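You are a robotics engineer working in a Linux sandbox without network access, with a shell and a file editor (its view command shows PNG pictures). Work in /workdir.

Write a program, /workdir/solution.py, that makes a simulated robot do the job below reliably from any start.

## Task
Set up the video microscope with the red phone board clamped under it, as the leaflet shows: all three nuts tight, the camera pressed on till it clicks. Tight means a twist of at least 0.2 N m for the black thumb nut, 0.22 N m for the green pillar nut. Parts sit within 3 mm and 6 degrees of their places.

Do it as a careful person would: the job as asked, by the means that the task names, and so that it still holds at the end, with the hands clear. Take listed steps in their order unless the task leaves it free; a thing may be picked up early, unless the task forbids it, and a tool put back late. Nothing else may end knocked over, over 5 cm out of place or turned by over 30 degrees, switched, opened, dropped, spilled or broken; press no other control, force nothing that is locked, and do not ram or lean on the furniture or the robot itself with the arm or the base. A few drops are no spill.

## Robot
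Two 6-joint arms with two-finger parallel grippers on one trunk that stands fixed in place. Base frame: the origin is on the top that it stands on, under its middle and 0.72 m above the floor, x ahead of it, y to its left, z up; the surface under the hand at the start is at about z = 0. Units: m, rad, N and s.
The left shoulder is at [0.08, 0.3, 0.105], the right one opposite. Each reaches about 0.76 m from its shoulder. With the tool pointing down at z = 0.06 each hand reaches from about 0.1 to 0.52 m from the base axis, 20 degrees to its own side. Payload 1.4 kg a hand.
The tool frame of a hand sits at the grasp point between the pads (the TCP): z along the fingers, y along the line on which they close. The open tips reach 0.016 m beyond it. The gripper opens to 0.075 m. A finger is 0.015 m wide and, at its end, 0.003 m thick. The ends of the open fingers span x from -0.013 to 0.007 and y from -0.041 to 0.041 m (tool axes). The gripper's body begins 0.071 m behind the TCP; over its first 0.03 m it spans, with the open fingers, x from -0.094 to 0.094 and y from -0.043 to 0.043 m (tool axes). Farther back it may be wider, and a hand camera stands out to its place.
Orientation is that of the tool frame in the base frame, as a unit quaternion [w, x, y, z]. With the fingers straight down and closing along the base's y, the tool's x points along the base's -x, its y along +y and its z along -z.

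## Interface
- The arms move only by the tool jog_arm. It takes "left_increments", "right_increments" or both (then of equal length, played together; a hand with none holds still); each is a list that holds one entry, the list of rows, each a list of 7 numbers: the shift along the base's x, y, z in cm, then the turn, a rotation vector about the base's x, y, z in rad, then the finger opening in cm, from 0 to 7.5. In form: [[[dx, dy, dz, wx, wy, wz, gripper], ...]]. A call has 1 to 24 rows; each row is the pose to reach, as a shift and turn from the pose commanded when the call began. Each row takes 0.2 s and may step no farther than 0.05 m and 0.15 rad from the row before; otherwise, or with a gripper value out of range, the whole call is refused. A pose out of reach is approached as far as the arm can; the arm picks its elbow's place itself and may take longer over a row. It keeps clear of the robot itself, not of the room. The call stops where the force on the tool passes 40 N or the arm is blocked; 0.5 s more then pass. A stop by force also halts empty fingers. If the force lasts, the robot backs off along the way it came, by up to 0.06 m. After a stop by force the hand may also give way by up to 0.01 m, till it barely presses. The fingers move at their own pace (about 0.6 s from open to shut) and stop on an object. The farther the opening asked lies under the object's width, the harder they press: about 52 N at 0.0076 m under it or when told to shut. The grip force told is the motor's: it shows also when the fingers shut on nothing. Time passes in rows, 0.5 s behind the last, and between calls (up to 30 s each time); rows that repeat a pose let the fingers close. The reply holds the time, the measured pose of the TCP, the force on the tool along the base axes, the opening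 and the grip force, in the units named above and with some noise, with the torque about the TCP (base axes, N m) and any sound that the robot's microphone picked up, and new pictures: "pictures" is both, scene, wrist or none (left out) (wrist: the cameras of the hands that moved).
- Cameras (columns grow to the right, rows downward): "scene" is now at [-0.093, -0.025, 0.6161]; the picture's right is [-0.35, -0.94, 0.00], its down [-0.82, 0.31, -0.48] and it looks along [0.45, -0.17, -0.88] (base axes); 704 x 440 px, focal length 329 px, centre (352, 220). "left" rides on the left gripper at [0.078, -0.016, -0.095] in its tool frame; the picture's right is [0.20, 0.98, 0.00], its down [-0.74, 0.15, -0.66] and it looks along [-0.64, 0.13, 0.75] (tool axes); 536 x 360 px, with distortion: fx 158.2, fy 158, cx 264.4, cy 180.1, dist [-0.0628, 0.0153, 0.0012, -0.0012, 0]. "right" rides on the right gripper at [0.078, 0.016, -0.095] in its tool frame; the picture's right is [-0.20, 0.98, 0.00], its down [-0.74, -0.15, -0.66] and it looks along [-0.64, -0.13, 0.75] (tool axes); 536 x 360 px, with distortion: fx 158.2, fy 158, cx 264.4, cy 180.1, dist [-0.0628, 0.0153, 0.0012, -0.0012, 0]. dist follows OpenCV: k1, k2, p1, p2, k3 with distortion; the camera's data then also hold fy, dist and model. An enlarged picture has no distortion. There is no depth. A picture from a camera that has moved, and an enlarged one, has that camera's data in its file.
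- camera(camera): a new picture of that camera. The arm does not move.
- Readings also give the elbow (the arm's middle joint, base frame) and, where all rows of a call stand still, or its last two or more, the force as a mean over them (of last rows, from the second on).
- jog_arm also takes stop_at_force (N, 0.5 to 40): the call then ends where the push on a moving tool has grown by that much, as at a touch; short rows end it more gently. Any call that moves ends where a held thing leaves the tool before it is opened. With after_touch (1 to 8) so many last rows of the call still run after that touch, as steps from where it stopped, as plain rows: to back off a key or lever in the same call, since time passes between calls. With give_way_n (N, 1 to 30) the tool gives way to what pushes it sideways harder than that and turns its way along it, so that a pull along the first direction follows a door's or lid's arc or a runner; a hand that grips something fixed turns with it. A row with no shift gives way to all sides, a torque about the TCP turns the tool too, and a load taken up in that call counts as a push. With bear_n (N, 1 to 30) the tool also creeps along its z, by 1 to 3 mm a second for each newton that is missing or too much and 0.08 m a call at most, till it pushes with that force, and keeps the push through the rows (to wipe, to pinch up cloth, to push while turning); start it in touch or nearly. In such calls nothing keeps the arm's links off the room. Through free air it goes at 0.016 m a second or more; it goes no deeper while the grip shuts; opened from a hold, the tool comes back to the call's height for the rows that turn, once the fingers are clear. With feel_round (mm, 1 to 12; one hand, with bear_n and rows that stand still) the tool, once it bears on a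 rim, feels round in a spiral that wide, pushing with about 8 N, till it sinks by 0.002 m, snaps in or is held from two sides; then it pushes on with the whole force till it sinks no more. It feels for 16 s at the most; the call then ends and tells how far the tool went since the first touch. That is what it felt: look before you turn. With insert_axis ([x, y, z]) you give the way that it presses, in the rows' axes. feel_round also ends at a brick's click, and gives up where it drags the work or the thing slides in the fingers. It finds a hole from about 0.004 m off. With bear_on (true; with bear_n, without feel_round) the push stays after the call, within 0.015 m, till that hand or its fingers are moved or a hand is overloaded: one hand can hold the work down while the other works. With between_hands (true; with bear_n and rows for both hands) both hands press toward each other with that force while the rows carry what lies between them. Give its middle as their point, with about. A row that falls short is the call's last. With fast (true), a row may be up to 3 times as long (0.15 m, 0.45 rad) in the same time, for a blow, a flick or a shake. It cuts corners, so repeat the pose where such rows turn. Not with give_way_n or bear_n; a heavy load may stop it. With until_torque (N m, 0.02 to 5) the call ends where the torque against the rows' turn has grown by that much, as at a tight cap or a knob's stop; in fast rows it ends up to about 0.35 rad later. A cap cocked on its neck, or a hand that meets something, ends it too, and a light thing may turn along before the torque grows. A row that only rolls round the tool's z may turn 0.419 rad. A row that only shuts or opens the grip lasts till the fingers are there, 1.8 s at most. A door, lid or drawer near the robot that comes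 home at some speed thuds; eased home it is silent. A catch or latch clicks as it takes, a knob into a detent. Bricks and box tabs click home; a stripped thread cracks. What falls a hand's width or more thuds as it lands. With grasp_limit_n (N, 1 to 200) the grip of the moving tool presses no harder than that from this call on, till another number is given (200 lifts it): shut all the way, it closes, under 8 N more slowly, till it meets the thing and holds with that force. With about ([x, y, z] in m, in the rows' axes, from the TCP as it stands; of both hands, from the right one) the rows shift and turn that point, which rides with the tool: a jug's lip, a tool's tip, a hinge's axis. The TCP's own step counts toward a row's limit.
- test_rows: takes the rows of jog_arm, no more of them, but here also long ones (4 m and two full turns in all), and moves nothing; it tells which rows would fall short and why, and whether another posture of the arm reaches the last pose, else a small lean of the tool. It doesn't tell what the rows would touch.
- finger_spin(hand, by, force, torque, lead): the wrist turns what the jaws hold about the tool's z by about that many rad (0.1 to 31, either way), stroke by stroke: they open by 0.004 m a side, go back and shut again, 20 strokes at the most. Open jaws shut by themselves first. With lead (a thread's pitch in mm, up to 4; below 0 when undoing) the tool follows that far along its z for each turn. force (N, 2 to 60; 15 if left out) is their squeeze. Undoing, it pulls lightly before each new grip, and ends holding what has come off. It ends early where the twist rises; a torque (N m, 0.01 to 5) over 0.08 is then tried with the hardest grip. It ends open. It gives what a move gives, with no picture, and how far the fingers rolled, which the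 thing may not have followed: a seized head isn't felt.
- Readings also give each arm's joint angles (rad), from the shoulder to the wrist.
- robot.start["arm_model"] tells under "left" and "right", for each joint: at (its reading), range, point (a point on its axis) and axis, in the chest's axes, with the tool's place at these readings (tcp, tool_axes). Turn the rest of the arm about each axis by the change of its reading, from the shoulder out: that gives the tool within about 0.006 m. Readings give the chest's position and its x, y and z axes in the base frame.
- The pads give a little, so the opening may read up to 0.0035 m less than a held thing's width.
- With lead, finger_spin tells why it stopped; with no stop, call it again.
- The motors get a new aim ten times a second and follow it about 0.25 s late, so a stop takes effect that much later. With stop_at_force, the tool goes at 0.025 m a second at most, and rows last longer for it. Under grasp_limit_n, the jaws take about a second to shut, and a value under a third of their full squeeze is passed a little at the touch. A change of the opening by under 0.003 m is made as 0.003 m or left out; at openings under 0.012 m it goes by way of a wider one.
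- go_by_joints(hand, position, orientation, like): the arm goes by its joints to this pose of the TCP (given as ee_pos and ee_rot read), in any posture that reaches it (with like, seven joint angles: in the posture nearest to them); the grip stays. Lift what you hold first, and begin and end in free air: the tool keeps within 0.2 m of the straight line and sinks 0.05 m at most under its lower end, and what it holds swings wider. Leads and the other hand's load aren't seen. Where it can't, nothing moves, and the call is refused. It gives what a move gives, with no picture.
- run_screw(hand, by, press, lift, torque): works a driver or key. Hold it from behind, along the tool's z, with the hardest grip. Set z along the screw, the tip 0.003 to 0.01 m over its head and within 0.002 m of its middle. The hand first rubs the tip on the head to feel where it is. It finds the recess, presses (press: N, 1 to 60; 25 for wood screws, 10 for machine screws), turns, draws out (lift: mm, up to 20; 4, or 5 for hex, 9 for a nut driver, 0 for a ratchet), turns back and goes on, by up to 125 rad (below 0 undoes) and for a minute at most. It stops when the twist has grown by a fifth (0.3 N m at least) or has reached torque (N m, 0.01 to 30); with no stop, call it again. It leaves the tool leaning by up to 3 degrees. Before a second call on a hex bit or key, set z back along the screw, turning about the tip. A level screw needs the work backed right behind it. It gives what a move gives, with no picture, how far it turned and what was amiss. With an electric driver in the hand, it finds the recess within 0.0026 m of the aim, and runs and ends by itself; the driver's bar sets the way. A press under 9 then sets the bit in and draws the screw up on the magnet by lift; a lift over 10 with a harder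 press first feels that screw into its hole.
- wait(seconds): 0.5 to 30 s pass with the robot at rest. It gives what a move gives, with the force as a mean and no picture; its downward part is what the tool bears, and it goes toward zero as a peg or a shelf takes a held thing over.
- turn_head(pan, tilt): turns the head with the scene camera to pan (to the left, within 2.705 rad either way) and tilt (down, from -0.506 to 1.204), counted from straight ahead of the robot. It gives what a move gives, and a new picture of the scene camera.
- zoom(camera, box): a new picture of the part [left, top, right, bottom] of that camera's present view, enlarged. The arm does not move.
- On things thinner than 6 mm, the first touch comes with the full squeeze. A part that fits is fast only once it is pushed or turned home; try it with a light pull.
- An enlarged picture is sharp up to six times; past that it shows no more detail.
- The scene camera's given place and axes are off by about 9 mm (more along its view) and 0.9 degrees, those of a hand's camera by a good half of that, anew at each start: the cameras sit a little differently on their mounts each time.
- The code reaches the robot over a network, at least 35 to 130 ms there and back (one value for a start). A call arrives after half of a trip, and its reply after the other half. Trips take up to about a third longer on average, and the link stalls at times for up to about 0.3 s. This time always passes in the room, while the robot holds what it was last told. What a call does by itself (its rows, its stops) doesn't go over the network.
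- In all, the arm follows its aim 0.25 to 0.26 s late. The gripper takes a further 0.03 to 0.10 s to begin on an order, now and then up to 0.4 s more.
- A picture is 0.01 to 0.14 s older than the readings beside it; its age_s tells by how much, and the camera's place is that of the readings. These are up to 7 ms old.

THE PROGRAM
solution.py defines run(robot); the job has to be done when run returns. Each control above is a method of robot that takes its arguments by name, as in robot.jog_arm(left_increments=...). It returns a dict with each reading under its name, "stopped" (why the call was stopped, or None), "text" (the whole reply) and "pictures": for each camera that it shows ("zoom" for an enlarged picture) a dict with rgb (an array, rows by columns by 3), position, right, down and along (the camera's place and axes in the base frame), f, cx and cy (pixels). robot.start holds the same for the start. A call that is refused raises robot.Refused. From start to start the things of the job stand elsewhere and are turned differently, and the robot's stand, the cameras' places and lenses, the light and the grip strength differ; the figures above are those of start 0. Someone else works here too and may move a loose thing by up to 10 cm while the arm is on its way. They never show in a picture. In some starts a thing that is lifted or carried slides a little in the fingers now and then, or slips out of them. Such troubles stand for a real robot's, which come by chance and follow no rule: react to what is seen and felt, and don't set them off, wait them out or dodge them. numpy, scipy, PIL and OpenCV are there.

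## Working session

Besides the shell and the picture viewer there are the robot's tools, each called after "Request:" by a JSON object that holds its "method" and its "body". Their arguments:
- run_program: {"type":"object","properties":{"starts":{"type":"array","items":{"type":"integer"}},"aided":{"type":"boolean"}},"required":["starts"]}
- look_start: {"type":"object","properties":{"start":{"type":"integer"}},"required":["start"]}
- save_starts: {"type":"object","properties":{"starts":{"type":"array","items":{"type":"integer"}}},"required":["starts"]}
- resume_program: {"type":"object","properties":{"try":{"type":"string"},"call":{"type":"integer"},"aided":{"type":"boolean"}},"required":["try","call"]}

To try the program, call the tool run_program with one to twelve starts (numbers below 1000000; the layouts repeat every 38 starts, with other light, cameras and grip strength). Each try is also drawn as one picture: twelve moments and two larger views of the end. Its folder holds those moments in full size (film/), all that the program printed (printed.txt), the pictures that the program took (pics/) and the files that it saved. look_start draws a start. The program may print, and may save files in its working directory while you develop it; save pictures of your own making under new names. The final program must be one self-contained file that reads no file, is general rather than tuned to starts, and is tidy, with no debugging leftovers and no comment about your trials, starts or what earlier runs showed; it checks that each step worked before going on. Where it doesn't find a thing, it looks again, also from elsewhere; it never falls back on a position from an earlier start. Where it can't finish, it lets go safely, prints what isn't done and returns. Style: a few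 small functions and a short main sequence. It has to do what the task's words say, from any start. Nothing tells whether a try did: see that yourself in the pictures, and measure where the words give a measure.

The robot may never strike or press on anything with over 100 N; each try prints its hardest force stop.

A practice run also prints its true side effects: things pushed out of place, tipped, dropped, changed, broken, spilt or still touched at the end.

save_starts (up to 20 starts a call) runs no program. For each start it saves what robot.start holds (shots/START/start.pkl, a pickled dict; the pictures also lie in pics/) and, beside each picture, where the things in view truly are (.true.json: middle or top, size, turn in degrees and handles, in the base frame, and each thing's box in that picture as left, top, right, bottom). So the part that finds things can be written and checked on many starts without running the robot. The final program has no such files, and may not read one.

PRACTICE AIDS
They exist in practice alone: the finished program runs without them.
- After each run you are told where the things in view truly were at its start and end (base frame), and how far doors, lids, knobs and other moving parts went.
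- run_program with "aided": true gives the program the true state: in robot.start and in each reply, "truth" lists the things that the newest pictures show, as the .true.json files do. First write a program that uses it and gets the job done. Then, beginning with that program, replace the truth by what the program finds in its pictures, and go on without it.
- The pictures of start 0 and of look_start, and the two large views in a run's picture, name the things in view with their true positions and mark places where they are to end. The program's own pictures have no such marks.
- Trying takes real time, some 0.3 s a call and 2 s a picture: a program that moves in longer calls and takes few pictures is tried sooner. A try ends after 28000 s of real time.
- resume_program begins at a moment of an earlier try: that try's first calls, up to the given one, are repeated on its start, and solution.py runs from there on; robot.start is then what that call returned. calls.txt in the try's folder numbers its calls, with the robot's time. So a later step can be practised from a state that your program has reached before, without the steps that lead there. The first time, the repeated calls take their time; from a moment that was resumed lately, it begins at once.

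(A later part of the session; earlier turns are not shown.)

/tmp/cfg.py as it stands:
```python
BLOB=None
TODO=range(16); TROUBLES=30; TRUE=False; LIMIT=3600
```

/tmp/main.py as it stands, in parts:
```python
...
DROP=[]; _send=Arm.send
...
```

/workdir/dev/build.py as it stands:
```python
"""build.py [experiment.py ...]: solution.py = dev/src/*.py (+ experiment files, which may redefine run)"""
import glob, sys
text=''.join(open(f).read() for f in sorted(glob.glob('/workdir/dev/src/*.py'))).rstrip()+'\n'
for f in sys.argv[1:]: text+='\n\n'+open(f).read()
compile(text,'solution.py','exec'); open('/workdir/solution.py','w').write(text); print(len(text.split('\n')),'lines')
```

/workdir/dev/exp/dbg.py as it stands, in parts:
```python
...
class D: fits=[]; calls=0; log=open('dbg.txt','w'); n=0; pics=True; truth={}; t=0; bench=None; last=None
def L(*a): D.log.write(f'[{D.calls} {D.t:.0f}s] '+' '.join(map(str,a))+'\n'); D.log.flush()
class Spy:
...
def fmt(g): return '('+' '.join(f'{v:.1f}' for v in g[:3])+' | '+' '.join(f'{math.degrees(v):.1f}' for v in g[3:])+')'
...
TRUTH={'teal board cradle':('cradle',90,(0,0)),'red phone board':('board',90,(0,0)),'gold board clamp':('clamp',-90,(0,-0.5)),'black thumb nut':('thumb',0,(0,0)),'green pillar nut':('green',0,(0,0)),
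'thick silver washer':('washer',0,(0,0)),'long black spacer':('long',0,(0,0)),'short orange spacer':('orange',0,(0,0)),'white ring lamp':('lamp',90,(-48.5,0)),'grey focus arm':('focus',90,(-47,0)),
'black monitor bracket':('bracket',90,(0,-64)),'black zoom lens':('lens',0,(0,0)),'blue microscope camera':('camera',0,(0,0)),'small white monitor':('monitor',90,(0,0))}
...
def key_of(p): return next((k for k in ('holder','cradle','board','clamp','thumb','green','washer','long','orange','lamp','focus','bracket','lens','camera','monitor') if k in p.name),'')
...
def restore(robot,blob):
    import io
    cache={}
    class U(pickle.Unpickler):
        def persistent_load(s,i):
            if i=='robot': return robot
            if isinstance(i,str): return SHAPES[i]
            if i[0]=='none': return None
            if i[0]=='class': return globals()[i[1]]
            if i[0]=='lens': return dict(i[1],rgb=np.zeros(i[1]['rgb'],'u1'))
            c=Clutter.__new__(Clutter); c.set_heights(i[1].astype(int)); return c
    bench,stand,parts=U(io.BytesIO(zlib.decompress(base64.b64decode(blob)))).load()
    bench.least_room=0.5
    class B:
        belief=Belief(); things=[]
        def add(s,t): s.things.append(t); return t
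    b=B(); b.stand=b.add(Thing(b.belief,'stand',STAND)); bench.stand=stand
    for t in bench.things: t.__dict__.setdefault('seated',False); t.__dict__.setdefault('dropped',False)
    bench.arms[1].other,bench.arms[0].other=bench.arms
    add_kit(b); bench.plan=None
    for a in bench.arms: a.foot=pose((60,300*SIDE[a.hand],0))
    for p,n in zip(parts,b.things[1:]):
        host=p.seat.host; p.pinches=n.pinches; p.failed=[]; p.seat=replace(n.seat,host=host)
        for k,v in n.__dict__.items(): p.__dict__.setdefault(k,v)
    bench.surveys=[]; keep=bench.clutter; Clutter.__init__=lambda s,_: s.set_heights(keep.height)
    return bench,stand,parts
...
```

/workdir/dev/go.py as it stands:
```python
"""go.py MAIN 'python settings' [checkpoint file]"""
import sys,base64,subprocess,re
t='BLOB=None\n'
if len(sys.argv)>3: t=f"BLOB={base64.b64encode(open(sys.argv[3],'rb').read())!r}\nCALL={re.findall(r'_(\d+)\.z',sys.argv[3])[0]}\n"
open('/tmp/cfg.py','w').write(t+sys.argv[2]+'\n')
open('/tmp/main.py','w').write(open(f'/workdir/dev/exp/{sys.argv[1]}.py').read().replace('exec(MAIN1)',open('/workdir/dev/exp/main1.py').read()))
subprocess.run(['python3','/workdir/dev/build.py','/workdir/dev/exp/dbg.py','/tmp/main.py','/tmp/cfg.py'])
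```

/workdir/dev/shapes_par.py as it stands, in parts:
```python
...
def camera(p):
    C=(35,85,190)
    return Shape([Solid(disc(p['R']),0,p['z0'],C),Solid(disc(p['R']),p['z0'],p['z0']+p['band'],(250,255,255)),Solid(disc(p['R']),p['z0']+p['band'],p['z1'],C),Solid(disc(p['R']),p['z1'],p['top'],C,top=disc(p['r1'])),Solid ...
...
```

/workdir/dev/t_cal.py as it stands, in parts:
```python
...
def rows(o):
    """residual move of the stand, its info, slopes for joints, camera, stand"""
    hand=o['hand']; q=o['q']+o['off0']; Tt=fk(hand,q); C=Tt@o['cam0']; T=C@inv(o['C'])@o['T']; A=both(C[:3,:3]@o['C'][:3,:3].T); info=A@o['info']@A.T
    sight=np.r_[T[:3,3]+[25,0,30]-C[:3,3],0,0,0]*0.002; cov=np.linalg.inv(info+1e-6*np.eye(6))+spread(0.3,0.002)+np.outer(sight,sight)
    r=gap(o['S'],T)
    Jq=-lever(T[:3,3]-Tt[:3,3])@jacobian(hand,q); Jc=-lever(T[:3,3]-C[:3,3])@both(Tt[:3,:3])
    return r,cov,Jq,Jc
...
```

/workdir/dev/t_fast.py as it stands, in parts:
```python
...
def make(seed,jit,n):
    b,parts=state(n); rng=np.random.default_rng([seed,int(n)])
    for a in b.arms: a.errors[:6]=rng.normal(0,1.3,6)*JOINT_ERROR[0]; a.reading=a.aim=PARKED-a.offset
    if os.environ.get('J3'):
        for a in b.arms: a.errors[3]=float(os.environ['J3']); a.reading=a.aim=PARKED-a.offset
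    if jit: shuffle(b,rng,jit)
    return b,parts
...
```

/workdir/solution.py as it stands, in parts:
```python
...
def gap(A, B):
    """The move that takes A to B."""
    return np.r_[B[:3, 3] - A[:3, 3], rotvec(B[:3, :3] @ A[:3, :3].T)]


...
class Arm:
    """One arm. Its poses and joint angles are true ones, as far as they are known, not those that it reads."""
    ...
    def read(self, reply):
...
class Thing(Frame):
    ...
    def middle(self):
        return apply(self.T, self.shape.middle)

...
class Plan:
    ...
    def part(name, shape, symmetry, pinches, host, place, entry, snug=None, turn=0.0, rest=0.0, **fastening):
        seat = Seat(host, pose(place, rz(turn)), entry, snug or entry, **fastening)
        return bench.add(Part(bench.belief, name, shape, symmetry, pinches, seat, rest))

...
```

```bash
cd /workdir; export OMP_NUM_THREADS=1; sed -i 's/    for a in bench.arms: a.foot=pose((60,300\*SIDE\[a.hand\],0))/    for a in bench.arms: a.foot=pose((60,300*SIDE[a.hand],0)); a.__dict__.setdefault("adrift",False)/' dev/exp/dbg.py; sed -i 's/^    b,parts=state(n); rng=np.random.default_rng(\[seed,int(n)\])/    b,parts=state(n); rng=np.random.default_rng([seed,int(n)]); [setattr(a,"adrift",False) for a in b.arms]/' dev/t_fast.py; (timeout 280 python3 dev/t_fast.py 1 0 3 8 > /tmp/f1.txt 2>&1 &  timeout 280 python3 dev/t_fast.py 2 0 30 21 > /tmp/f2.txt 2>&1; wait); cut -c1-400 /tmp/f1.txt /tmp/f2.txt | tail -30; cat dev/src/15_models.py
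```

```text
1 0 3 [276. -85.] 35s 18: focu r0t0 VIA, +wash r0t-30 VIA, gree r0t30 c2.6
1 0 8 [276. -85.] 39s 19: clam l0t30 VIA, wash l0t30 c3.3 VIA, gree r0t0 VIA
2 0 30 [ 273. -294.] 27s 18: brac r1t20 VIA, brac r4t20 c2.8, moni r3t0 VIA, moni r5t40 c2.6
2 0 21 [ 278. -183.] 32s 19: crad r0t0k-14 VIA, lamp r0t0 VIA, brac r0t0 VIA, moni l1t70
# ---------------------------------------------------------------- the kit

WHITE, BLACK, STEEL, GREY = (228, 230, 230), (62, 62, 68), (185, 188, 194), (118, 125, 145)
TEAL, RED, GOLD, ORANGE = (60, 160, 175), (160, 65, 65), (215, 185, 90), (218, 120, 63)
GREEN, BLUE, YELLOW, BRIGHT = (60, 160, 95), (26, 72, 158), (235, 215, 95), (250, 255, 255)
PILLAR_X, PILLAR_TOP, STUD_Y, STUD_TOP = 83.0, 199.0, 66.0, 46.5


def corner_guides(inner, outer, start, z0, z1, colour):
    """The four L-shaped guides round a seat."""
    legs = (inner[0], outer[0], start[1], outer[1]), (start[0], outer[0], inner[1], outer[1])
    return [Solid(rect(sx * x0, sx * x1, sy * y0, sy * y1), z0, z1, colour, fillet=0.3)
            for sx in (1, -1) for sy in (1, -1) for x0, x1, y0, y1 in legs]


def pin(radius, x, y, z0, z1):
    return Solid(disc(radius, x, y), z0, z1, STEEL, edges=False)


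def sleeve(height, colour):
    return Solid(square(30, 2), 0, height, colour, holes=[(square(20.5), 0)], fillet=0.1)


def nut(radius, hub, bore, colour):
    return Shape([Solid(disc(radius), 5, 15, colour, holes=[(disc(bore), 0)], fillet=0.6), Solid(disc(hub), 0, 5, colour, holes=[(disc(bore), 0)], fillet=0.4)])


def stand_shape():
    """Its origin is on the table under the middle of the board's seat, and x points at the pillar."""
    solids = [Solid(rect(-55, 105, -100, 100, 10), 0, 16, WHITE, fillet=1.5),
              *corner_guides((29.2, 52.7), (31.5, 55.5), (16.5, 40.5), 16, 20.6, BLACK),
              Solid(square(20, 0, PILLAR_X), 16, 172, (235, 238, 242), metal=True),
              Solid(square(20, 0, PILLAR_X), 172, 177, (200, 203, 210), top=square(14, 0, PILLAR_X), edges=False),
              pin(4, PILLAR_X, 0, 177, PILLAR_TOP)]
    for side in (1, -1):
        solids += [Solid(rect(-10, 10, 57.1 * side, 90 * side), 16, 22.6, BLACK, fillet=0.3),
                   pin(3, 0, STUD_Y * side, 22.6, STUD_TOP), pin(2.5, 0, 83 * side, 22.6, 30)]
    return Shape(solids)


STAND = stand_shape()
CRADLE = Shape([Solid(rect(-28, 28, -52, 52, 3), 0, 5, TEAL, fillet=0.3),
                *corner_guides((20.25, 46.2), (23.4, 49.4), (13.3, 39.2), 5, 7, TEAL)])
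BOARD = Shape([Solid(rect(-19.9, 19.9, -46, 46, 1.5), 0, 1.7, RED, fillet=0.2), Solid(rect(-14.3, 15.1, 11.7, 35.5), 1.7, 2.6, STEEL),
               Solid(rect(2.5, 15.2, -12.3, 6.6), 1.7, 2.6, STEEL), Solid(rect(-12.8, 1.4, -30.4, -15.9), 1.7, 2.2, BLACK)])
CLAMP = Shape([Solid(rect(-10, 10, -25, 24), 0, 8, GOLD, holes=[(disc(3.6), 0), (disc(3, 0, 17), 0)], fillet=0.3)])
THUMB_NUT, PILLAR_NUT = nut(13.1, 6, 3.3, BLACK), nut(17.1, 7.7, 4.3, GREEN)
LONG_SPACER, SHORT_SPACER = Shape([sleeve(55, BLACK)]), Shape([sleeve(20, ORANGE)])
WASHER = Shape([Solid(disc(16), 0, 5, (185, 187, 197), holes=[(disc(4.6), 0)], fillet=0.3, metal=True)])
LAMP = Shape([sleeve(22, WHITE), Solid(rect(-56, -15, -8, 8), 0, 12, WHITE, fillet=0.8),
              Solid(disc(29, -PILLAR_X), 0, 16, WHITE, holes=[(disc(18.9, -PILLAR_X), 0)], fillet=0.5),
              Solid(disc(26.9, -PILLAR_X), 16, 16.2, YELLOW, holes=[(disc(20.9, -PILLAR_X), 16)])])
FOCUS_ARM = Shape([sleeve(40, GREY), Solid(rect(-42, -15, -13, 13), 0, 40, GREY, fillet=1.5),
                   Solid(rect(-60, -42, -9, 9), 0, 18, GREY, fillet=0.5),
                   Solid(disc(26, -PILLAR_X), 0, 18, GREY, holes=[(disc(18.4, -PILLAR_X), 0)], fillet=0.1),
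                   Solid(disc(12), -25, 25, BLACK, at=pose((-29, 0, 22), rx(PI / 2)))])
BRACKET = Shape([sleeve(24, BLACK), Solid(rect(-8, 8, -26, -15), 0, 24, BLACK, fillet=0.5),
                 Solid(rect(-10.4, 10.4, -143, -26), 0, 24, BLACK, holes=[(rect(-7.6, 7.6, -140, -28.6), 5)], fillet=0.3)])
LENS = Shape([Solid(disc(18), 0, 35, BLACK), Solid(disc(22), 35, 66.8, BLACK), Solid(disc(22), 66.8, 69.4, BRIGHT),
              Solid(disc(22), 69.4, 75.5, BLACK, fillet=0.3), Solid(disc(12.4), 75.5, 84, BLACK),
              Solid(disc(12.4), 84, 86, STEEL, top=disc(9.7)), Solid(disc(9), 86, 86.1, (45, 55, 125))])
CAMERA = Shape([Solid(disc(22), 0, 26.1, BLUE), Solid(disc(22), 26.1, 27.6, BRIGHT), Solid(disc(22), 27.6, 36, BLUE),
                Solid(disc(22), 36, 40, BLUE, top=disc(19)), Solid(disc(12), 40, 40.1, (80, 80, 88))])
MONITOR = Shape([Solid(rect(-7, 7, -55, 55), 0, 78, WHITE, fillet=2, metal=True),
                 Solid(rect(23.9, 73.7, -48.8, 48.8), 7, 7.2, (55, 65, 62), at=pose(R=ry(-PI / 2)))])
BLOCK = Shape([Solid(rect(-13, 13, -42, 42, 3), 0, 8, BLACK, fillet=0.5)])
HOLDER = Shape([Solid(rect(-18, 18, -40, 40, 2), 0, 4, BLACK, fillet=0.4),
                *[Solid(rect(7.7 * side, 11 * side, -35, 35), 4, 17, BLACK, fillet=0.4) for side in (1, -1)]])


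# ---------------------------------------------------------------- the robot's own shape

FINGER = np.array([[-62, -95, 3.5, 30], [-45, -59.5, 3, 21.9], [-10.9, -27.8, 0.4, 7.8], [16, -5.3, 0, 3.2]])
FINGER_EDGE, TIP = 7.0, 16.0        # FINGER's rows: z, least x, inner and outer face; its other edge is straight


@lru_cache(maxsize=64)
def fingers(opening, grown=0.0):
    """The two fingers in the tool frame."""
    solids = []
    for side in (1, -1):
        levels = [rect(x - grown, FINGER_EDGE + grown, side * (opening / 2 + inner), side * (opening / 2 + outer + grown))
                  for _, x, inner, outer in FINGER]
        solids += [Solid(levels[k], FINGER[k, 0], FINGER[k + 1, 0] + grown * (k == 2), (50, 50, 54), top=levels[k + 1],
                         fillet=0.8, edges=k > 0 and not grown) for k in range(3)]
    return Shape(solids)


def bar(radius, z0, z1, x=0.0, y=0.0, at=None):
    return Solid(square(2 * radius, radius / 2) + (x, y), z0, z1, BLACK, at=at, edges=False)


PALM = Shape([Solid(rect(-99, 9, -48, 48), -112, -60, BLACK, edges=False), bar(33, -170, -112, -44), bar(44, -255, -165, -44),
              Solid(rect(9, 100, -28, 28), -122, -97, BLACK, edges=False)])
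UPPER_LINK, FORE_LINK = Shape([bar(36, -32, 190), bar(50, 190, 305)]), Shape([bar(36, -25, 285, -55)])
WRIST_MOTOR = Shape([Solid(rect(-96, -30, -33, 33), -48, 33, BLACK, edges=False)])
FOOT = Shape([bar(40, 0, 135), Solid(rect(-37, 37, -101, 101), 0, 8, BLACK, edges=False)])
FOOT_ZONE, COLUMN_ZONE = Zone((0, -68, 42), (0, 68, 42), 42), Zone((0, 0, 60), (0, 0, 100), 58)    # the robot keeps out of these
MAST = Shape([bar(54, 0, 15), bar(38, 15, 70), bar(24, 50, 560, at=pose(R=ry(-0.31)))]), pose((14, 0, 0))


def padded(radius):
    return radius + np.minimum(0.3 * radius, 5)


@lru_cache(maxsize=64)
def hand_balls(opening, camera_y):
    """Balls (x, y, z, radius) that fill the gripper and its camera, in the tool frame."""
    balls = []
    for z in (14.4, 9, 2, -6, -15, -25, -37, -50):
        x, inner, outer = (np.interp(z, FINGER[:, 0], FINGER[:, k]) for k in (1, 2, 3))
        r = (outer - inner) / 2
        balls += [(u, side * (opening / 2 + inner + r), z, r) for side in (1, -1)
                  for u in np.linspace(x + r, FINGER_EDGE - r, 3 if z > 0 else 5)]
    balls += [(x, y, -77, 15) for x in np.linspace(-82, -8, 5) for y in (-30, -10, 10, 30)]
    balls += [(x, side * (opening / 2 + 16), -64, 12) for x in (-83, -44, -5) for side in (1, -1)]
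    balls += [(-44, 0, -112, 32), (-44, 0, -145, 32), (-82, 0, -102, 14), (-44, 0, -180, 44)]
    return np.array(balls + [(79, camera_y, -97, 13), (92, camera_y, -117, 13), (58, camera_y / 2, -110, 14), (26, 0, -110, 14)])
```

```bash
cd /workdir; cat > dev/exp/drops.py <<'EOF'
exec(MAIN1)
KEYS=['cradle','clamp','thumb','long','lamp','orange','focus','bracket','washer','green','lens','camera']
_rng=np.random.default_rng(); D.drop=None; D.todo=list(_rng.choice(KEYS,4,replace=False))+list(_rng.choice(['board','monitor','none'],1))
_ga=Spy.__getattr__
def ga(s,k):
    f=_ga(s,k)
    if k!='jog_arm' or not D.drop: return f
    def g(**kw):
        key=next(x for x in kw if x.endswith('increments')); rows=[list(r) for r in kw[key][0]]; w=D.drop; D.drop=None
        n=int(_rng.integers(1,min(len(rows),18))); rows+=[list(rows[-1]) for _ in range(n+7-len(rows))]
        for r in rows[n:n+2]: r[6]=min(w+9,75)/10
        L('TROUBLE forced drop at row',n,'of',len(kw[key][0])); kw[key]=[rows]
        return f(**kw)
    return g
Spy.__getattr__=ga
def send(s,path,**k):
    p=s.held
    if p and key_of(p) in D.todo and sys._getframe(1).f_code.co_name=='swing' and len(path)>4:
        D.todo.remove(key_of(p)); D.drop=s.width
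    return _send(s,path,**k)
Arm.send=send
_anchor=Arm.anchor
def anchor(s):
    T=s.T; _anchor(s); L('ANCHOR',s.hand,fmt(gap(T,s.T)),'aim',fmt(gap(s.aimed,s.T)))
Arm.anchor=anchor
_examine=examine
def examine(bench,part):
    _examine(bench,part); L('EXAMINED',part.name,part.middle.round(),'up',part.T[2,:3].round(2),*[(t['centre'],t.get('foot_top_z'),t.get('size')) for t in bench.robot.camera(camera='scene').get('truth',[]) if TRUTH.get(t['name'],[0])[0]==key_of(part)])
L('WILL DROP',D.todo)
EOF
python3 dev/go.py drops "TODO=range(16); TROUBLES=50; TRUE=False; LIMIT=4000"; python3 -c "import ast;ast.parse(open('/workdir/solution.py').read())"; rm -rf /tmp/src_057; cp -r dev/src /tmp/src_057; df -h /workdir | tail -1
```

```text
2886 lines
/dev/vda        252G   26G   56G  32% /
```

Request:
{"method": "run_program", "body": {"starts": [190,191,195,199,203,207,211,212,214,218,219,220], "aided": true}}

```text
start 190: the program ran to its end; ended at 3273 s after 1141 calls; force stops 0; side effects: none; picture: runs/057_start190/film.png
truly, at the start (base frame, m): teal board cradle middle [0.459, -0.101, 0.004], turned -153.0 degrees; red phone board middle [0.354, 0.078, 0.01], turned -87.0 degrees; gold board clamp middle [0.449, 0.059, 0.004], turned -140.0 degrees; gold board clamp middle [0.407, 0.166, 0.004], turned -5.0 degrees; long black spacer middle [0.272, 0.127, 0.028], turned 99.0 degrees; short orange spacer middle [0.06, 0.132, 0.01], turned -96.0 degrees; white ring lamp middle [0.134, -0.095, 0.011], turned 176.0 degrees; grey focus arm middle [0.205, -0.234, 0.02], turned -90.0 degrees; black zoom lens middle [0.475, -0.346, 0.043], turned -148.0 degrees; black monitor bracket middle [0.207, -0.359, 0.012], turned -4.0 degrees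; thick silver washer middle [0.421, -0.223, 0.003], turned 121.0 degrees; small white monitor middle [0.532, 0.14, 0.043], turned -81.0 degrees; black thumb nut middle [0.202, 0.078, 0.008], turned -40.0 degrees; black thumb nut middle [0.11, 0.125, 0.008], turned 57.0 degrees; blue microscope camera middle [0.35, -0.321, 0.02], turned -67.0 degrees; red thumb nut middle [0.39, 0.345, 0.008], turned -90.0 degrees
truly, at the end (base frame, m): teal board cradle middle [0.277, -0.085, 0.02], turned -90.0 degrees; red phone board middle [0.278, -0.086, 0.023], turned -90.0 degrees; gold board clamp middle [0.277, -0.019, 0.026], turned 90.0 degrees; gold board clamp middle [0.277, -0.15, 0.026], turned -89.0 degrees; long black spacer middle [0.27, 0.105, 0.015], turned 8.0 degrees; short orange spacer middle [0.06, 0.132, 0.01], turned -96.0 degrees; white ring lamp middle [0.311, -0.085, 0.034], turned -90.0 degrees; grey focus arm middle [0.205, -0.234, 0.02], turned -90.0 degrees; black zoom lens middle [0.475, -0.346, 0.043], turned -148.0 degrees; black monitor bracket middle [0.207, -0.359, 0.012], turned -4.0 degrees; thick silver washer middle [0.421, -0.223, 0.003], turned 121.0 degrees; small white monitor middle [0.532, 0.14, 0.043], turned -81.0 degrees; black thumb nut middle [0.277, -0.151, 0.038], turned -7.0 degrees; black thumb nut middle [0.277, -0.019, 0.038], turned 139.0 degrees; blue microscope camera middle [0.35, -0.321, 0.02], turned -67.0 degrees; green pillar nut middle [0.217, -0.459, 0.008], turned 144.0 degrees
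593, in install
    raise Hopeless(f'the {part.name} could not be put in its place')
<run_path>.Hopeless: the ring lamp could not be put in its place

start 191: the program ran to its end; ended at 3259 s after 1616 calls; force stops 0; side effects: none; picture: runs/057_start191/film.png
truly, at the start (base frame, m): teal board cradle middle [0.452, -0.403, 0.004], turned -176.0 degrees; red phone board middle [0.318, -0.167, 0.01], turned -110.0 degrees; gold board clamp middle [0.126, -0.103, 0.004], turned 113.0 degrees; gold board clamp middle [0.334, -0.021, 0.004], turned -34.0 degrees; long black spacer middle [0.657, -0.174, 0.028], turned 71.0 degrees; short orange spacer middle [0.52, -0.244, 0.01], turned 152.0 degrees; white ring lamp middle [0.395, -0.536, 0.011], turned -88.0 degrees; grey focus arm middle [0.292, -0.636, 0.02], turned -89.0 degrees; black zoom lens middle [0.246, -0.71, 0.043], turned 54.0 degrees; black monitor bracket middle [0.128, -0.461, 0.012], turned 78.0 degrees; thick silver washer middle [0.323, -0.757, 0.003], turned 152.0 degrees; small white monitor middle [0.421, -0.178, 0.043], turned -92.0 degrees; black thumb nut middle [0.102, -0.186, 0.008], turned 118.0 degrees; black thumb nut middle [0.231, -0.18, 0.008], turned -85.0 degrees; blue microscope camera middle [0.404, -0.762, 0.02], turned -95.0 degrees; green pillar nut middle [0.408, -0.641, 0.008], turned 118.0 degrees
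truly, at the end (base frame, m): teal board cradle middle [0.277, -0.385, 0.02], turned 90.0 degrees; red phone board middle [0.277, -0.385, 0.023], turned -90.0 degrees; gold board clamp middle [0.277, -0.45, 0.026], turned -90.0 degrees; gold board clamp middle [0.278, -0.319, 0.026], turned 89.0 degrees; long black spacer middle [0.36, -0.385, 0.043], turned 90.0 degrees; short orange spacer middle [0.36, -0.385, 0.103], turned 90.0 degrees; white ring lamp middle [0.311, -0.385, 0.082], turned -90.0 degrees; grey focus arm middle [0.313, -0.384, 0.132], turned -91.0 degrees; black zoom lens middle [0.277, -0.384, 0.137], turned 103.0 degrees; black monitor bracket middle [0.359, -0.449, 0.164], turned -91.0 degrees; thick silver washer middle [0.36, -0.385, 0.179], turned -176.0 degrees; small white monitor middle [0.359, -0.47, 0.196], turned -91.0 degrees; black thumb nut middle [0.277, -0.319, 0.038], turned -35.0 degrees; black thumb nut middle [0.277, -0.451, 0.038], turned -142.0 degrees; blue microscope camera middle [0.277, -0.384, 0.19], turned -62.0 degrees; green pillar nut middle [0.36, -0.385, 0.189], turned 50.0 degrees

start 195: the program ran to its end; ended at 3771 s after 1723 calls; force stops 0; side effects: none; picture: runs/057_start195/film.png
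truly, at the start (base frame, m): teal board cradle middle [0.151, 0.079, 0.004], turned -55.0 degrees; red phone board middle [0.293, 0.02, 0.01], turned -102.0 degrees; gold board clamp middle [0.339, 0.182, 0.004], turned 18.0 degrees; gold board clamp middle [0.268, 0.16, 0.004], turned 65.0 degrees; long black spacer middle [0.364, -0.037, 0.028], turned -120.0 degrees; short orange spacer middle [-0.014, -0.19, 0.01], turned -55.0 degrees; white ring lamp middle [0.284, -0.355, 0.011], turned -93.0 degrees; grey focus arm middle [0.107, -0.444, 0.02], turned -66.0 degrees; black zoom lens middle [0.239, -0.494, 0.043], turned -62.0 degrees; black monitor bracket middle [0.046, -0.559, 0.012], turned -177.0 degrees; thick silver washer middle [0.386, -0.229, 0.003], turned -61.0 degrees; small white monitor middle [0.419, 0.057, 0.043], turned -51.0 degrees; black thumb nut middle [0.351, -0.174, 0.008], turned -51.0 degrees; black thumb nut middle [0.003, -0.078, 0.008], turned 157.0 degrees; blue microscope camera middle [0.394, -0.47, 0.02], turned -133.0 degrees; green pillar nut middle [0.28, -0.607, 0.008], turned 27.0 degrees
truly, at the end (base frame, m): teal board cradle middle [0.177, -0.185, 0.02], turned -90.0 degrees; red phone board middle [0.143, -0.177, 0.022], turned -83.0 degrees; gold board clamp middle [0.176, -0.25, 0.026], turned -90.0 degrees; gold board clamp middle [0.203, -0.009, 0.004], turned 85.0 degrees; long black spacer middle [0.26, -0.185, 0.044], turned -180.0 degrees; white ring lamp middle [0.211, -0.185, 0.081], turned -90.0 degrees; grey focus arm middle [0.213, -0.185, 0.132], turned -90.0 degrees; black zoom lens middle [0.176, -0.185, 0.137], turned 19.0 degrees; black monitor bracket middle [0.26, -0.249, 0.163], turned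 -90.0 degrees; small white monitor middle [0.259, -0.271, 0.194], turned -90.0 degrees; black thumb nut middle [0.176, -0.119, 0.038], turned 6.0 degrees; black thumb nut middle [0.177, -0.251, 0.038], turned -68.0 degrees; blue microscope camera middle [0.175, -0.185, 0.19], turned -62.0 degrees; green pillar nut middle [0.26, -0.185, 0.189], turned 130.0 degrees

start 199: the program ran to its end; ended at 2260 s after 1188 calls; force stops 0; side effects: none; picture: runs/057_start199/film.png
truly, at the start (base frame, m): teal board cradle middle [0.468, -0.009, 0.004], turned -37.0 degrees; red phone board middle [0.306, 0.141, 0.01], turned -61.0 degrees; gold board clamp middle [0.332, 0.272, 0.004], turned 118.0 degrees; gold board clamp middle [0.21, 0.062, 0.004], turned 48.0 degrees; long black spacer middle [0.066, 0.164, 0.028], turned 148.0 degrees; short orange spacer middle [0.587, 0.029, 0.01], turned 42.0 degrees; white ring lamp middle [0.461, -0.217, 0.011], turned -3.0 degrees; grey focus arm middle [0.263, -0.315, 0.02], turned -82.0 degrees; black zoom lens middle [0.359, -0.405, 0.043], turned 23.0 degrees; black monitor bracket middle [0.237, -0.502, 0.012], turned -89.0 degrees; thick silver washer middle [0.365, -0.251, 0.003], turned 118.0 degrees; small white monitor middle [0.53, 0.12, 0.043], turned -61.0 degrees; black thumb nut middle [0.421, 0.107, 0.008], turned 2.0 degrees; black thumb nut middle [0.052, 0.103, 0.008], turned -128.0 degrees; blue microscope camera middle [0.413, -0.491, 0.02], turned 25.0 degrees; green pillar nut middle [0.184, -0.231, 0.008], turned -100.0 degrees
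truly, at the end (base frame, m): teal board cradle middle [0.276, -0.086, 0.02], turned -90.0 degrees; red phone board middle [0.276, -0.086, 0.023], turned -90.0 degrees; gold board clamp middle [0.255, 0.058, 0.004], turned 91.0 degrees; gold board clamp middle [0.277, -0.151, 0.026], turned -89.0 degrees; long black spacer middle [0.36, -0.085, 0.044], turned -179.0 degrees; short orange spacer middle [0.36, -0.085, 0.103], turned -90.0 degrees; white ring lamp middle [0.311, -0.085, 0.081], turned -90.0 degrees; grey focus arm middle [0.313, -0.085, 0.132], turned -90.0 degrees; black zoom lens middle [0.277, -0.085, 0.137], turned 74.0 degrees; black monitor bracket middle [0.36, -0.149, 0.163], turned -90.0 degrees; thick silver washer middle [0.346, -0.253, 0.003], turned 128.0 degrees; small white monitor middle [0.359, -0.171, 0.194], turned -90.0 degrees; black thumb nut middle [0.277, -0.151, 0.038], turned 61.0 degrees; black thumb nut middle [0.277, -0.019, 0.038], turned -173.0 degrees; blue microscope camera middle [0.276, -0.085, 0.19], turned 94.0 degrees; green pillar nut middle [0.36, -0.085, 0.189], turned 23.0 degrees

start 203: the program ran to its end; ended at 2366 s after 1164 calls; force stops 0; side effects: none; picture: runs/057_start203/film.png
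truly, at the start (base frame, m): teal board cradle middle [0.562, 0.25, 0.004], turned 49.0 degrees; red phone board middle [0.338, 0.088, 0.01], turned -59.0 degrees; gold board clamp middle [0.457, 0.038, 0.004], turned 168.0 degrees; gold board clamp middle [0.486, 0.15, 0.004], turned 79.0 degrees; long black spacer middle [0.27, 0.203, 0.028], turned -8.0 degrees; short orange spacer middle [0.56, -0.056, 0.01], turned 0.0 degrees; white ring lamp middle [0.254, -0.274, 0.011], turned 126.0 degrees; grey focus arm middle [0.357, -0.391, 0.02], turned -90.0 degrees; black zoom lens middle [0.098, -0.148, 0.043], turned 4.0 degrees; black monitor bracket middle [0.201, -0.453, 0.012], turned 178.0 degrees; thick silver washer middle [0.442, -0.107, 0.003], turned -14.0 degrees; small white monitor middle [0.571, 0.051, 0.043], turned -55.0 degrees; black thumb nut middle [0.488, 0.092, 0.008], turned 83.0 degrees; black thumb nut middle [0.199, 0.252, 0.008], turned 9.0 degrees; blue microscope camera middle [0.432, -0.308, 0.02], turned -1.0 degrees; green pillar nut middle [0.426, -0.207, 0.008], turned 1.0 degrees
truly, at the end (base frame, m): teal board cradle middle [0.277, -0.085, 0.02], turned -90.0 degrees; red phone board middle [0.277, -0.085, 0.023], turned -90.0 degrees; gold board clamp middle [0.277, -0.02, 0.026], turned 90.0 degrees; gold board clamp middle [0.277, -0.151, 0.026], turned -89.0 degrees; long black spacer middle [0.36, -0.085, 0.044], turned -90.0 degrees; short orange spacer middle [0.36, -0.085, 0.103], turned 0.0 degrees; white ring lamp middle [0.312, -0.085, 0.081], turned -90.0 degrees; grey focus arm middle [0.313, -0.085, 0.132], turned -90.0 degrees; black zoom lens middle [0.277, -0.086, 0.137], turned 107.0 degrees; black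 monitor bracket middle [0.36, -0.149, 0.163], turned -90.0 degrees; thick silver washer middle [0.429, -0.122, 0.003], turned 175.0 degrees; small white monitor middle [0.359, -0.171, 0.194], turned -90.0 degrees; black thumb nut middle [0.277, -0.019, 0.038], turned 97.0 degrees; black thumb nut middle [0.277, -0.151, 0.038], turned -98.0 degrees; blue microscope camera middle [0.276, -0.086, 0.19], turned 46.0 degrees; green pillar nut middle [0.36, -0.085, 0.189], turned 10.0 degrees

start 207: the program ran to its end; ended at 4012 s after 1371 calls; force stops 3, the hardest at 42 N; side effects: mi base was pushed out of place; picture: runs/057_start207/film.png
truly, at the start (base frame, m): teal board cradle middle [0.261, 0.11, 0.004], turned -91.0 degrees; red phone board middle [0.393, 0.115, 0.01], turned -110.0 degrees; gold board clamp middle [0.15, 0.008, 0.004], turned 28.0 degrees; gold board clamp middle [0.108, 0.118, 0.004], turned 64.0 degrees; long black spacer middle [0.166, -0.147, 0.028], turned 24.0 degrees; short orange spacer middle [0.218, 0.254, 0.01], turned 42.0 degrees; white ring lamp middle [0.255, -0.265, 0.011], turned -81.0 degrees; grey focus arm middle [0.444, -0.147, 0.02], turned 17.0 degrees; black zoom lens middle [0.313, -0.514, 0.043], turned 136.0 degrees; black monitor bracket middle [0.22, -0.433, 0.012], turned -8.0 degrees; thick silver washer middle [0.476, 0.047, 0.003], turned -2.0 degrees; small white monitor middle [0.597, 0.041, 0.043], turned -118.0 degrees; black thumb nut middle [0.572, 0.165, 0.008], turned 54.0 degrees; black thumb nut middle [0.455, -0.016, 0.008], turned -19.0 degrees; blue microscope camera middle [0.481, -0.283, 0.02], turned -169.0 degrees; green pillar nut middle [0.34, -0.398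, 0.008], turned -53.0 degrees
truly, at the end (base frame, m): teal board cradle middle [0.205, -0.429, 0.02], turned -179.0 degrees; red phone board middle [0.206, -0.43, 0.023], turned -179.0 degrees; gold board clamp middle [0.271, -0.428, 0.026], turned 1.0 degrees; gold board clamp middle [0.139, -0.431, 0.026], turned -179.0 degrees; white ring lamp middle [0.205, -0.464, 0.034], turned -179.0 degrees; grey focus arm middle [0.444, -0.147, 0.02], turned 17.0 degrees; black zoom lens middle [0.311, -0.546, 0.043], turned 160.0 degrees; black monitor bracket middle [0.182, -0.556, 0.012], turned -4.0 degrees; thick silver washer middle [0.476, 0.047, 0.003], turned -2.0 degrees; black thumb nut middle [0.139, -0.431, 0.038], turned -34.0 degrees; black thumb nut middle [0.271, -0.428, 0.038], turned 70.0 degrees; blue microscope camera middle [0.481, -0.283, 0.02], turned -169.0 degrees; green pillar nut middle [0.354, -0.419, 0.008], turned -11.0 degrees; microscope base middle [0.205, -0.455, 0.099], turned -179.0 degrees; microscope leaflet middle [0.639, -0.301, 0.133], turned -93.0 degrees
get('LIMIT',3000): raise RuntimeError('time limit')
                                        ^^^^^^^^^^^^^^^^^^^^^^^^^^^^^^^^
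RuntimeError: time limit

start 211: the program ran to its end; ended at 2418 s after 1239 calls; force stops 0; side effects: none; picture: runs/057_start211/film.png
truly, at the start (base frame, m): teal board cradle middle [0.458, -0.25, 0.004], turned -33.0 degrees; red phone board middle [0.376, 0.034, 0.01], turned -98.0 degrees; gold board clamp middle [0.167, 0.163, 0.004], turned 172.0 degrees; gold board clamp middle [0.113, -0.011, 0.004], turned -46.0 degrees; long black spacer middle [0.342, 0.132, 0.028], turned 65.0 degrees; short orange spacer middle [0.411, 0.176, 0.01], turned -156.0 degrees; white ring lamp middle [0.404, -0.371, 0.011], turned 74.0 degrees; grey focus arm middle [0.171, -0.474, 0.02], turned -147.0 degrees; black zoom lens middle [0.48, -0.13, 0.043], turned -36.0 degrees; black monitor bracket middle [0.371, -0.572, 0.012], turned 23.0 degrees; thick silver washer middle [0.544, 0.008, 0.003], turned 100.0 degrees; small white monitor middle [0.446, -0.019, 0.043], turned -88.0 degrees; black thumb nut middle [0.304, 0.017, 0.008], turned 7.0 degrees; black thumb nut middle [0.188, -0.023, 0.008], turned 168.0 degrees; blue microscope camera middle [0.599, -0.177, 0.02], turned 90.0 degrees; green pillar nut middle [0.138, -0.152, 0.008], turned 141.0 degrees
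truly, at the end (base frame, m): teal board cradle middle [0.277, -0.186, 0.02], turned 90.0 degrees; red phone board middle [0.277, -0.186, 0.023], turned -90.0 degrees; gold board clamp middle [0.277, -0.25, 0.026], turned -89.0 degrees; gold board clamp middle [0.276, -0.12, 0.026], turned 90.0 degrees; long black spacer middle [0.36, -0.185, 0.044], turned 1.0 degrees; short orange spacer middle [0.36, -0.185, 0.103], turned -180.0 degrees; white ring lamp middle [0.312, -0.186, 0.081], turned -90.0 degrees; grey focus arm middle [0.313, -0.185, 0.132], turned -90.0 degrees; black zoom lens middle [0.276, -0.185, 0.137], turned 115.0 degrees; black monitor bracket middle [0.36, -0.249, 0.163], turned -90.0 degrees; thick silver washer middle [0.589, -0.014, 0.003], turned 118.0 degrees; small white monitor middle [0.359, -0.271, 0.194], turned -90.0 degrees; black thumb nut middle [0.277, -0.119, 0.038], turned 49.0 degrees; black thumb nut middle [0.277, -0.251, 0.038], turned 83.0 degrees; blue microscope camera middle [0.275, -0.185, 0.19], turned 115.0 degrees; green pillar nut middle [0.36, -0.185, 0.189], turned 172.0 degrees

start 212: the program ran to its end; ended at 2605 s after 961 calls; force stops 0; side effects: none; picture: runs/057_start212/film.png
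truly, at the start (base frame, m): teal board cradle middle [0.601, 0.136, 0.004], turned 100.0 degrees; red phone board middle [0.318, 0.051, 0.01], turned -94.0 degrees; gold board clamp middle [0.115, -0.135, 0.004], turned 133.0 degrees; gold board clamp middle [0.177, 0.063, 0.004], turned 74.0 degrees; long black spacer middle [0.61, -0.148, 0.028], turned -74.0 degrees; short orange spacer middle [0.665, -0.051, 0.01], turned -116.0 degrees; white ring lamp middle [0.312, -0.335, 0.011], turned -90.0 degrees; grey focus arm middle [0.355, -0.427, 0.02], turned -72.0 degrees; black zoom lens middle [0.476, -0.324, 0.043], turned 177.0 degrees; black monitor bracket middle [0.15, -0.48, 0.012], turned -27.0 degrees; small white monitor middle [0.484, -0.034, 0.043], turned -107.0 degrees; black thumb nut middle [0.403, -0.038, 0.008], turned 105.0 degrees; black thumb nut middle [0.527, -0.159, 0.008], turned -8.0 degrees; blue microscope camera middle [0.467, -0.236, 0.02], turned -169.0 degrees; green pillar nut middle [0.305, -0.529, 0.008], turned -117.0 degrees; red thumb nut middle [0.39, 0.31, 0.008], turned -90.0 degrees
truly, at the end (base frame, m): teal board cradle middle [0.277, -0.185, 0.02], turned 90.0 degrees; red phone board middle [0.277, -0.185, 0.023], turned -90.0 degrees; gold board clamp middle [0.277, -0.251, 0.026], turned -89.0 degrees; gold board clamp middle [0.184, 0.071, 0.004], turned 74.0 degrees; long black spacer middle [0.36, -0.185, 0.044], turned -90.0 degrees; short orange spacer middle [0.36, -0.185, 0.104], turned -180.0 degrees; white ring lamp middle [0.311, -0.185, 0.081], turned -90.0 degrees; grey focus arm middle [0.356, -0.365, 0.022], turned 132.0 degrees; black zoom lens middle [0.476, -0.324, 0.043], turned 177.0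 degrees; black monitor bracket middle [0.15, -0.48, 0.012], turned -27.0 degrees; small white monitor middle [0.484, -0.034, 0.043], turned -107.0 degrees; black thumb nut middle [0.277, -0.119, 0.038], turned -177.0 degrees; black thumb nut middle [0.277, -0.251, 0.038], turned 50.0 degrees; blue microscope camera middle [0.467, -0.236, 0.02], turned -169.0 degrees; green pillar nut middle [0.305, -0.529, 0.008], turned -117.0 degrees; microscope leaflet middle [0.636, -0.436, 0.133], turned -89.0 degrees
lution.py", line 2071, in find_again
    raise Hopeless(f'the {thing.name} is not to be found')
<run_path>.Hopeless: the focus arm is not to be found

start 214: the program ran to its end; ended at 2506 s after 1299 calls; force stops 0; side effects: none; picture: runs/057_start214/film.png
truly, at the start (base frame, m): teal board cradle middle [0.109, -0.076, 0.004], turned 104.0 degrees; red phone board middle [0.318, 0.032, 0.01], turned -88.0 degrees; gold board clamp middle [0.297, 0.108, 0.004], turned -2.0 degrees; gold board clamp middle [0.106, 0.16, 0.004], turned -16.0 degrees; long black spacer middle [0.401, 0.095, 0.028], turned -32.0 degrees; short orange spacer middle [0.469, -0.138, 0.01], turned 155.0 degrees; white ring lamp middle [0.319, -0.41, 0.011], turned -156.0 degrees; grey focus arm middle [0.318, -0.628, 0.02], turned -98.0 degrees; black zoom lens middle [0.54, -0.169, 0.043], turned -149.0 degrees; black monitor bracket middle [0.394, -0.537, 0.012], turned -15.0 degrees; thick silver washer middle [0.459, -0.268, 0.003], turned -134.0 degrees; small white monitor middle [0.55, 0.039, 0.043], turned -129.0 degrees; black thumb nut middle [0.416, -0.069, 0.008], turned -152.0 degrees; black thumb nut middle [0.541, -0.081, 0.008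], turned -119.0 degrees; blue microscope camera middle [0.434, -0.352, 0.02], turned 156.0 degrees; green pillar nut middle [0.222, -0.371, 0.008], turned 58.0 degrees
truly, at the end (base frame, m): teal board cradle middle [0.268, -0.172, 0.02], turned 93.0 degrees; red phone board middle [0.268, -0.172, 0.023], turned -87.0 degrees; gold board clamp middle [0.264, -0.106, 0.026], turned 93.0 degrees; gold board clamp middle [0.272, -0.238, 0.026], turned -86.0 degrees; long black spacer middle [0.35, -0.167, 0.043], turned -87.0 degrees; short orange spacer middle [0.351, -0.168, 0.103], turned 3.0 degrees; white ring lamp middle [0.302, -0.17, 0.082], turned -87.0 degrees; grey focus arm middle [0.304, -0.17, 0.132], turned -87.0 degrees; black zoom lens middle [0.267, -0.171, 0.137], turned 52.0 degrees; black monitor bracket middle [0.353, -0.231, 0.164], turned -88.0 degrees; thick silver washer middle [0.351, -0.168, 0.179], turned -10.0 degrees; small white monitor middle [0.354, -0.252, 0.196], turned -88.0 degrees; black thumb nut middle [0.264, -0.106, 0.038], turned -145.0 degrees; black thumb nut middle [0.272, -0.238, 0.038], turned -18.0 degrees; blue microscope camera middle [0.267, -0.171, 0.19], turned 173.0 degrees; green pillar nut middle [0.351, -0.167, 0.189], turned 57.0 degrees

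start 218: the program ran to its end; ended at 1741 s after 544 calls; force stops 0; side effects: mi base tipped; mi base was pushed out of place; mi base was dropped, not set down; picture: runs/057_start218/film.png
truly, at the start (base frame, m): teal board cradle middle [0.261, 0.021, 0.004], turned -95.0 degrees; red phone board middle [0.431, -0.115, 0.01], turned -88.0 degrees; gold board clamp middle [0.163, -0.038, 0.004], turned -50.0 degrees; gold board clamp middle [0.465, 0.177, 0.004], turned -151.0 degrees; long black spacer middle [0.155, -0.127, 0.028], turned 5.0 degrees; short orange spacer middle [0.602, -0.143, 0.01], turned -14.0 degrees; white ring lamp middle [0.288, -0.349, 0.011], turned -103.0 degrees; grey focus arm middle [0.443, -0.347, 0.02], turned -179.0 degrees; black zoom lens middle [0.498, -0.095, 0.043], turned -170.0 degrees; black monitor bracket middle [0.161, -0.468, 0.012], turned -148.0 degrees; thick silver washer middle [0.298, -0.439, 0.003], turned 2.0 degrees; small white monitor middle [0.606, -0.054, 0.043], turned -105.0 degrees; black thumb nut middle [0.241, 0.159, 0.008], turned 180.0 degrees; black thumb nut middle [0.375, 0.037, 0.008], turned -55.0 degrees; blue microscope camera middle [0.491, -0.521, 0.02], turned -37.0 degrees; green pillar nut middle [0.468, -0.233, 0.008], turned -116.0 degrees
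truly, at the end (base frame, m): teal board cradle middle [0.191, -0.227, 0.005], turned 21.0 degrees; red phone board middle [0.187, -0.252, 0.002], turned 31.0 degrees; gold board clamp middle [0.163, -0.038, 0.004], turned -50.0 degrees; long black spacer middle [0.155, -0.127, 0.028], turned 5.0 degrees; short orange spacer middle [0.602, -0.143, 0.01], turned -14.0 degrees; white ring lamp middle [0.288, -0.349, 0.011], turned -103.0 degrees; grey focus arm middle [0.443, -0.347, 0.02], turned -179.0 degrees; black zoom lens middle [0.498, -0.095, 0.043], turned -170.0 degrees; black monitor bracket middle [0.161, -0.468, 0.012], turned -148.0 degrees; thick silver washer middle [0.298, -0.439, 0.003], turned 2.0 degrees; small white monitor middle [0.606, -0.054, 0.043], turned -105.0 degrees; black thumb nut middle [0.241, 0.159, 0.008], turned 180.0 degrees; black thumb nut middle [0.375, 0.037, 0.008], turned -55.0 degrees; blue microscope camera middle [0.491, -0.521, 0.02], turned -37.0 degrees; green pillar nut middle [0.468, -0.233, 0.008], turned -116.0 degrees; microscope base middle [0.173, -0.257, 0.049], turned 18.0 degrees
 "solution.py", line 2071, in find_again
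    raise Hopeless(f'the {thing.name} is not to be found')
<run_path>.Hopeless: the stand is not to be found

start 219: the program ran to its end; ended at 1271 s after 577 calls; force stops 0; side effects: none; picture: runs/057_start219/film.png
truly, at the start (base frame, m): teal board cradle middle [0.188, 0.199, 0.004], turned 112.0 degrees; red phone board middle [0.314, 0.142, 0.01], turned -102.0 degrees; gold board clamp middle [0.32, 0.231, 0.004], turned -45.0 degrees; gold board clamp middle [0.141, -0.061, 0.004], turned 166.0 degrees; long black spacer middle [0.192, 0.088, 0.028], turned 42.0 degrees; short orange spacer middle [0.395, 0.144, 0.01], turned -155.0 degrees; white ring lamp middle [0.309, -0.259, 0.011], turned -86.0 degrees; grey focus arm middle [0.165, -0.502, 0.02], turned 69.0 degrees; black zoom lens middle [0.422, -0.308, 0.043], turned 58.0 degrees; black monitor bracket middle [0.348, -0.456, 0.012], turned 31.0 degrees; thick silver washer middle [0.483, -0.221, 0.003], turned -171.0 degrees; small white monitor middle [0.471, 0.016, 0.043], turned -95.0 degrees; black thumb nut middle [0.485, -0.078, 0.008], turned -36.0 degrees; black thumb nut middle [0.392, 0.266, 0.008], turned 144.0 degrees; blue microscope camera middle [0.487, -0.383, 0.02], turned -167.0 degrees; green pillar nut middle [0.168, -0.258, 0.008], turned -76.0 degrees
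truly, at the end (base frame, m): teal board cradle middle [0.277, -0.085, 0.02], turned 90.0 degrees; red phone board middle [0.277, -0.085, 0.023], turned -89.0 degrees; gold board clamp middle [0.277, -0.15, 0.026], turned -89.0 degrees; gold board clamp middle [0.277, -0.019, 0.026], turned 91.0 degrees; long black spacer middle [0.36, -0.085, 0.044], turned -90.0 degrees; short orange spacer middle [0.395, 0.144, 0.01], turned -155.0 degrees; white ring lamp middle [0.135, -0.06, 0.009], turned -179.0 degrees; grey focus arm middle [0.165, -0.502, 0.02], turned 69.0 degrees; black zoom lens middle [0.422, -0.308, 0.043], turned 58.0 degrees; black monitor bracket middle [0.348, -0.456, 0.012], turned 31.0 degrees; thick silver washer middle [0.483, -0.221, 0.003], turned -171.0 degrees; small white monitor middle [0.471, 0.016, 0.043], turned -95.0 degrees; black thumb nut middle [0.277, -0.151, 0.038], turned -40.0 degrees; black thumb nut middle [0.277, -0.019, 0.038], turned 111.0 degrees; blue microscope camera middle [0.487, -0.383, 0.02], turned -167.0 degrees; green pillar nut middle [0.168, -0.258, 0.008], turned -76.0 degrees
1846, in choose
    raise Hopeless(f'no hand can take the {part.name} to its place')
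<run_path>.Hopeless: no hand can take the ring lamp to its place

start 220: the program ran to its end; ended at 2573 s after 963 calls; force stops 0; side effects: mi base was pushed out of place; picture: runs/057_start220/film.png
truly, at the start (base frame, m): teal board cradle middle [0.078, -0.131, 0.004], turned -170.0 degrees; red phone board middle [0.354, -0.119, 0.01], turned -90.0 degrees; gold board clamp middle [0.433, 0.019, 0.004], turned 136.0 degrees; gold board clamp middle [0.327, -0.036, 0.004], turned 8.0 degrees; long black spacer middle [0.616, -0.233, 0.028], turned 25.0 degrees; short orange spacer middle [0.349, 0.093, 0.01], turned -34.0 degrees; white ring lamp middle [0.384, -0.443, 0.011], turned -80.0 degrees; grey focus arm middle [0.291, -0.584, 0.02], turned 118.0 degrees; black zoom lens middle [0.435, -0.56, 0.043], turned 81.0 degrees; black monitor bracket middle [0.211, -0.713, 0.012], turned 143.0 degrees; thick silver washer middle [0.478, -0.326, 0.003], turned -4.0 degrees; small white monitor middle [0.497, -0.169, 0.043], turned -94.0 degrees; black thumb nut middle [0.421, -0.2, 0.008], turned 107.0 degrees; black thumb nut middle [0.412, -0.372, 0.008], turned -175.0 degrees; blue microscope camera middle [0.443, -0.709, 0.02], turned 96.0 degrees; green pillar nut middle [0.177, -0.559, 0.008], turned -104.0 degrees
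truly, at the end (base frame, m): teal board cradle middle [0.217, -0.296, 0.02], turned -89.0 degrees; red phone board middle [0.217, -0.296, 0.023], turned -89.0 degrees; gold board clamp middle [0.217, -0.362, 0.026], turned -89.0 degrees; gold board clamp middle [0.216, -0.23, 0.026], turned 91.0 degrees; long black spacer middle [0.3, -0.294, 0.044], turned 1.0 degrees; short orange spacer middle [0.377, 0.027, 0.01], turned -42.0 degrees; white ring lamp middle [0.252, -0.295, 0.081], turned -89.0 degrees; grey focus arm middle [0.253, -0.295, 0.112], turned -89.0 degrees; black monitor bracket middle [0.211, -0.713, 0.012], turned 143.0 degrees; thick silver washer middle [0.478, -0.326, 0.003], turned -4.0 degrees; small white monitor middle [0.497, -0.169, 0.043], turned -94.0 degrees; black thumb nut middle [0.216, -0.23, 0.038], turned 115.0 degrees; black thumb nut middle [0.218, -0.362, 0.038], turned 163.0 degrees; blue microscope camera middle [0.443, -0.709, 0.02], turned 96.0 degrees; green pillar nut middle [0.177, -0.559, 0.008], turned -104.0 degrees; blue press pad middle [0.253, 0.157, 0.003], turned -92.0 degrees
lution.py", line 2071, in find_again
    raise Hopeless(f'the {thing.name} is not to be found')
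<run_path>.Hopeless: the focus arm is not to be found
```

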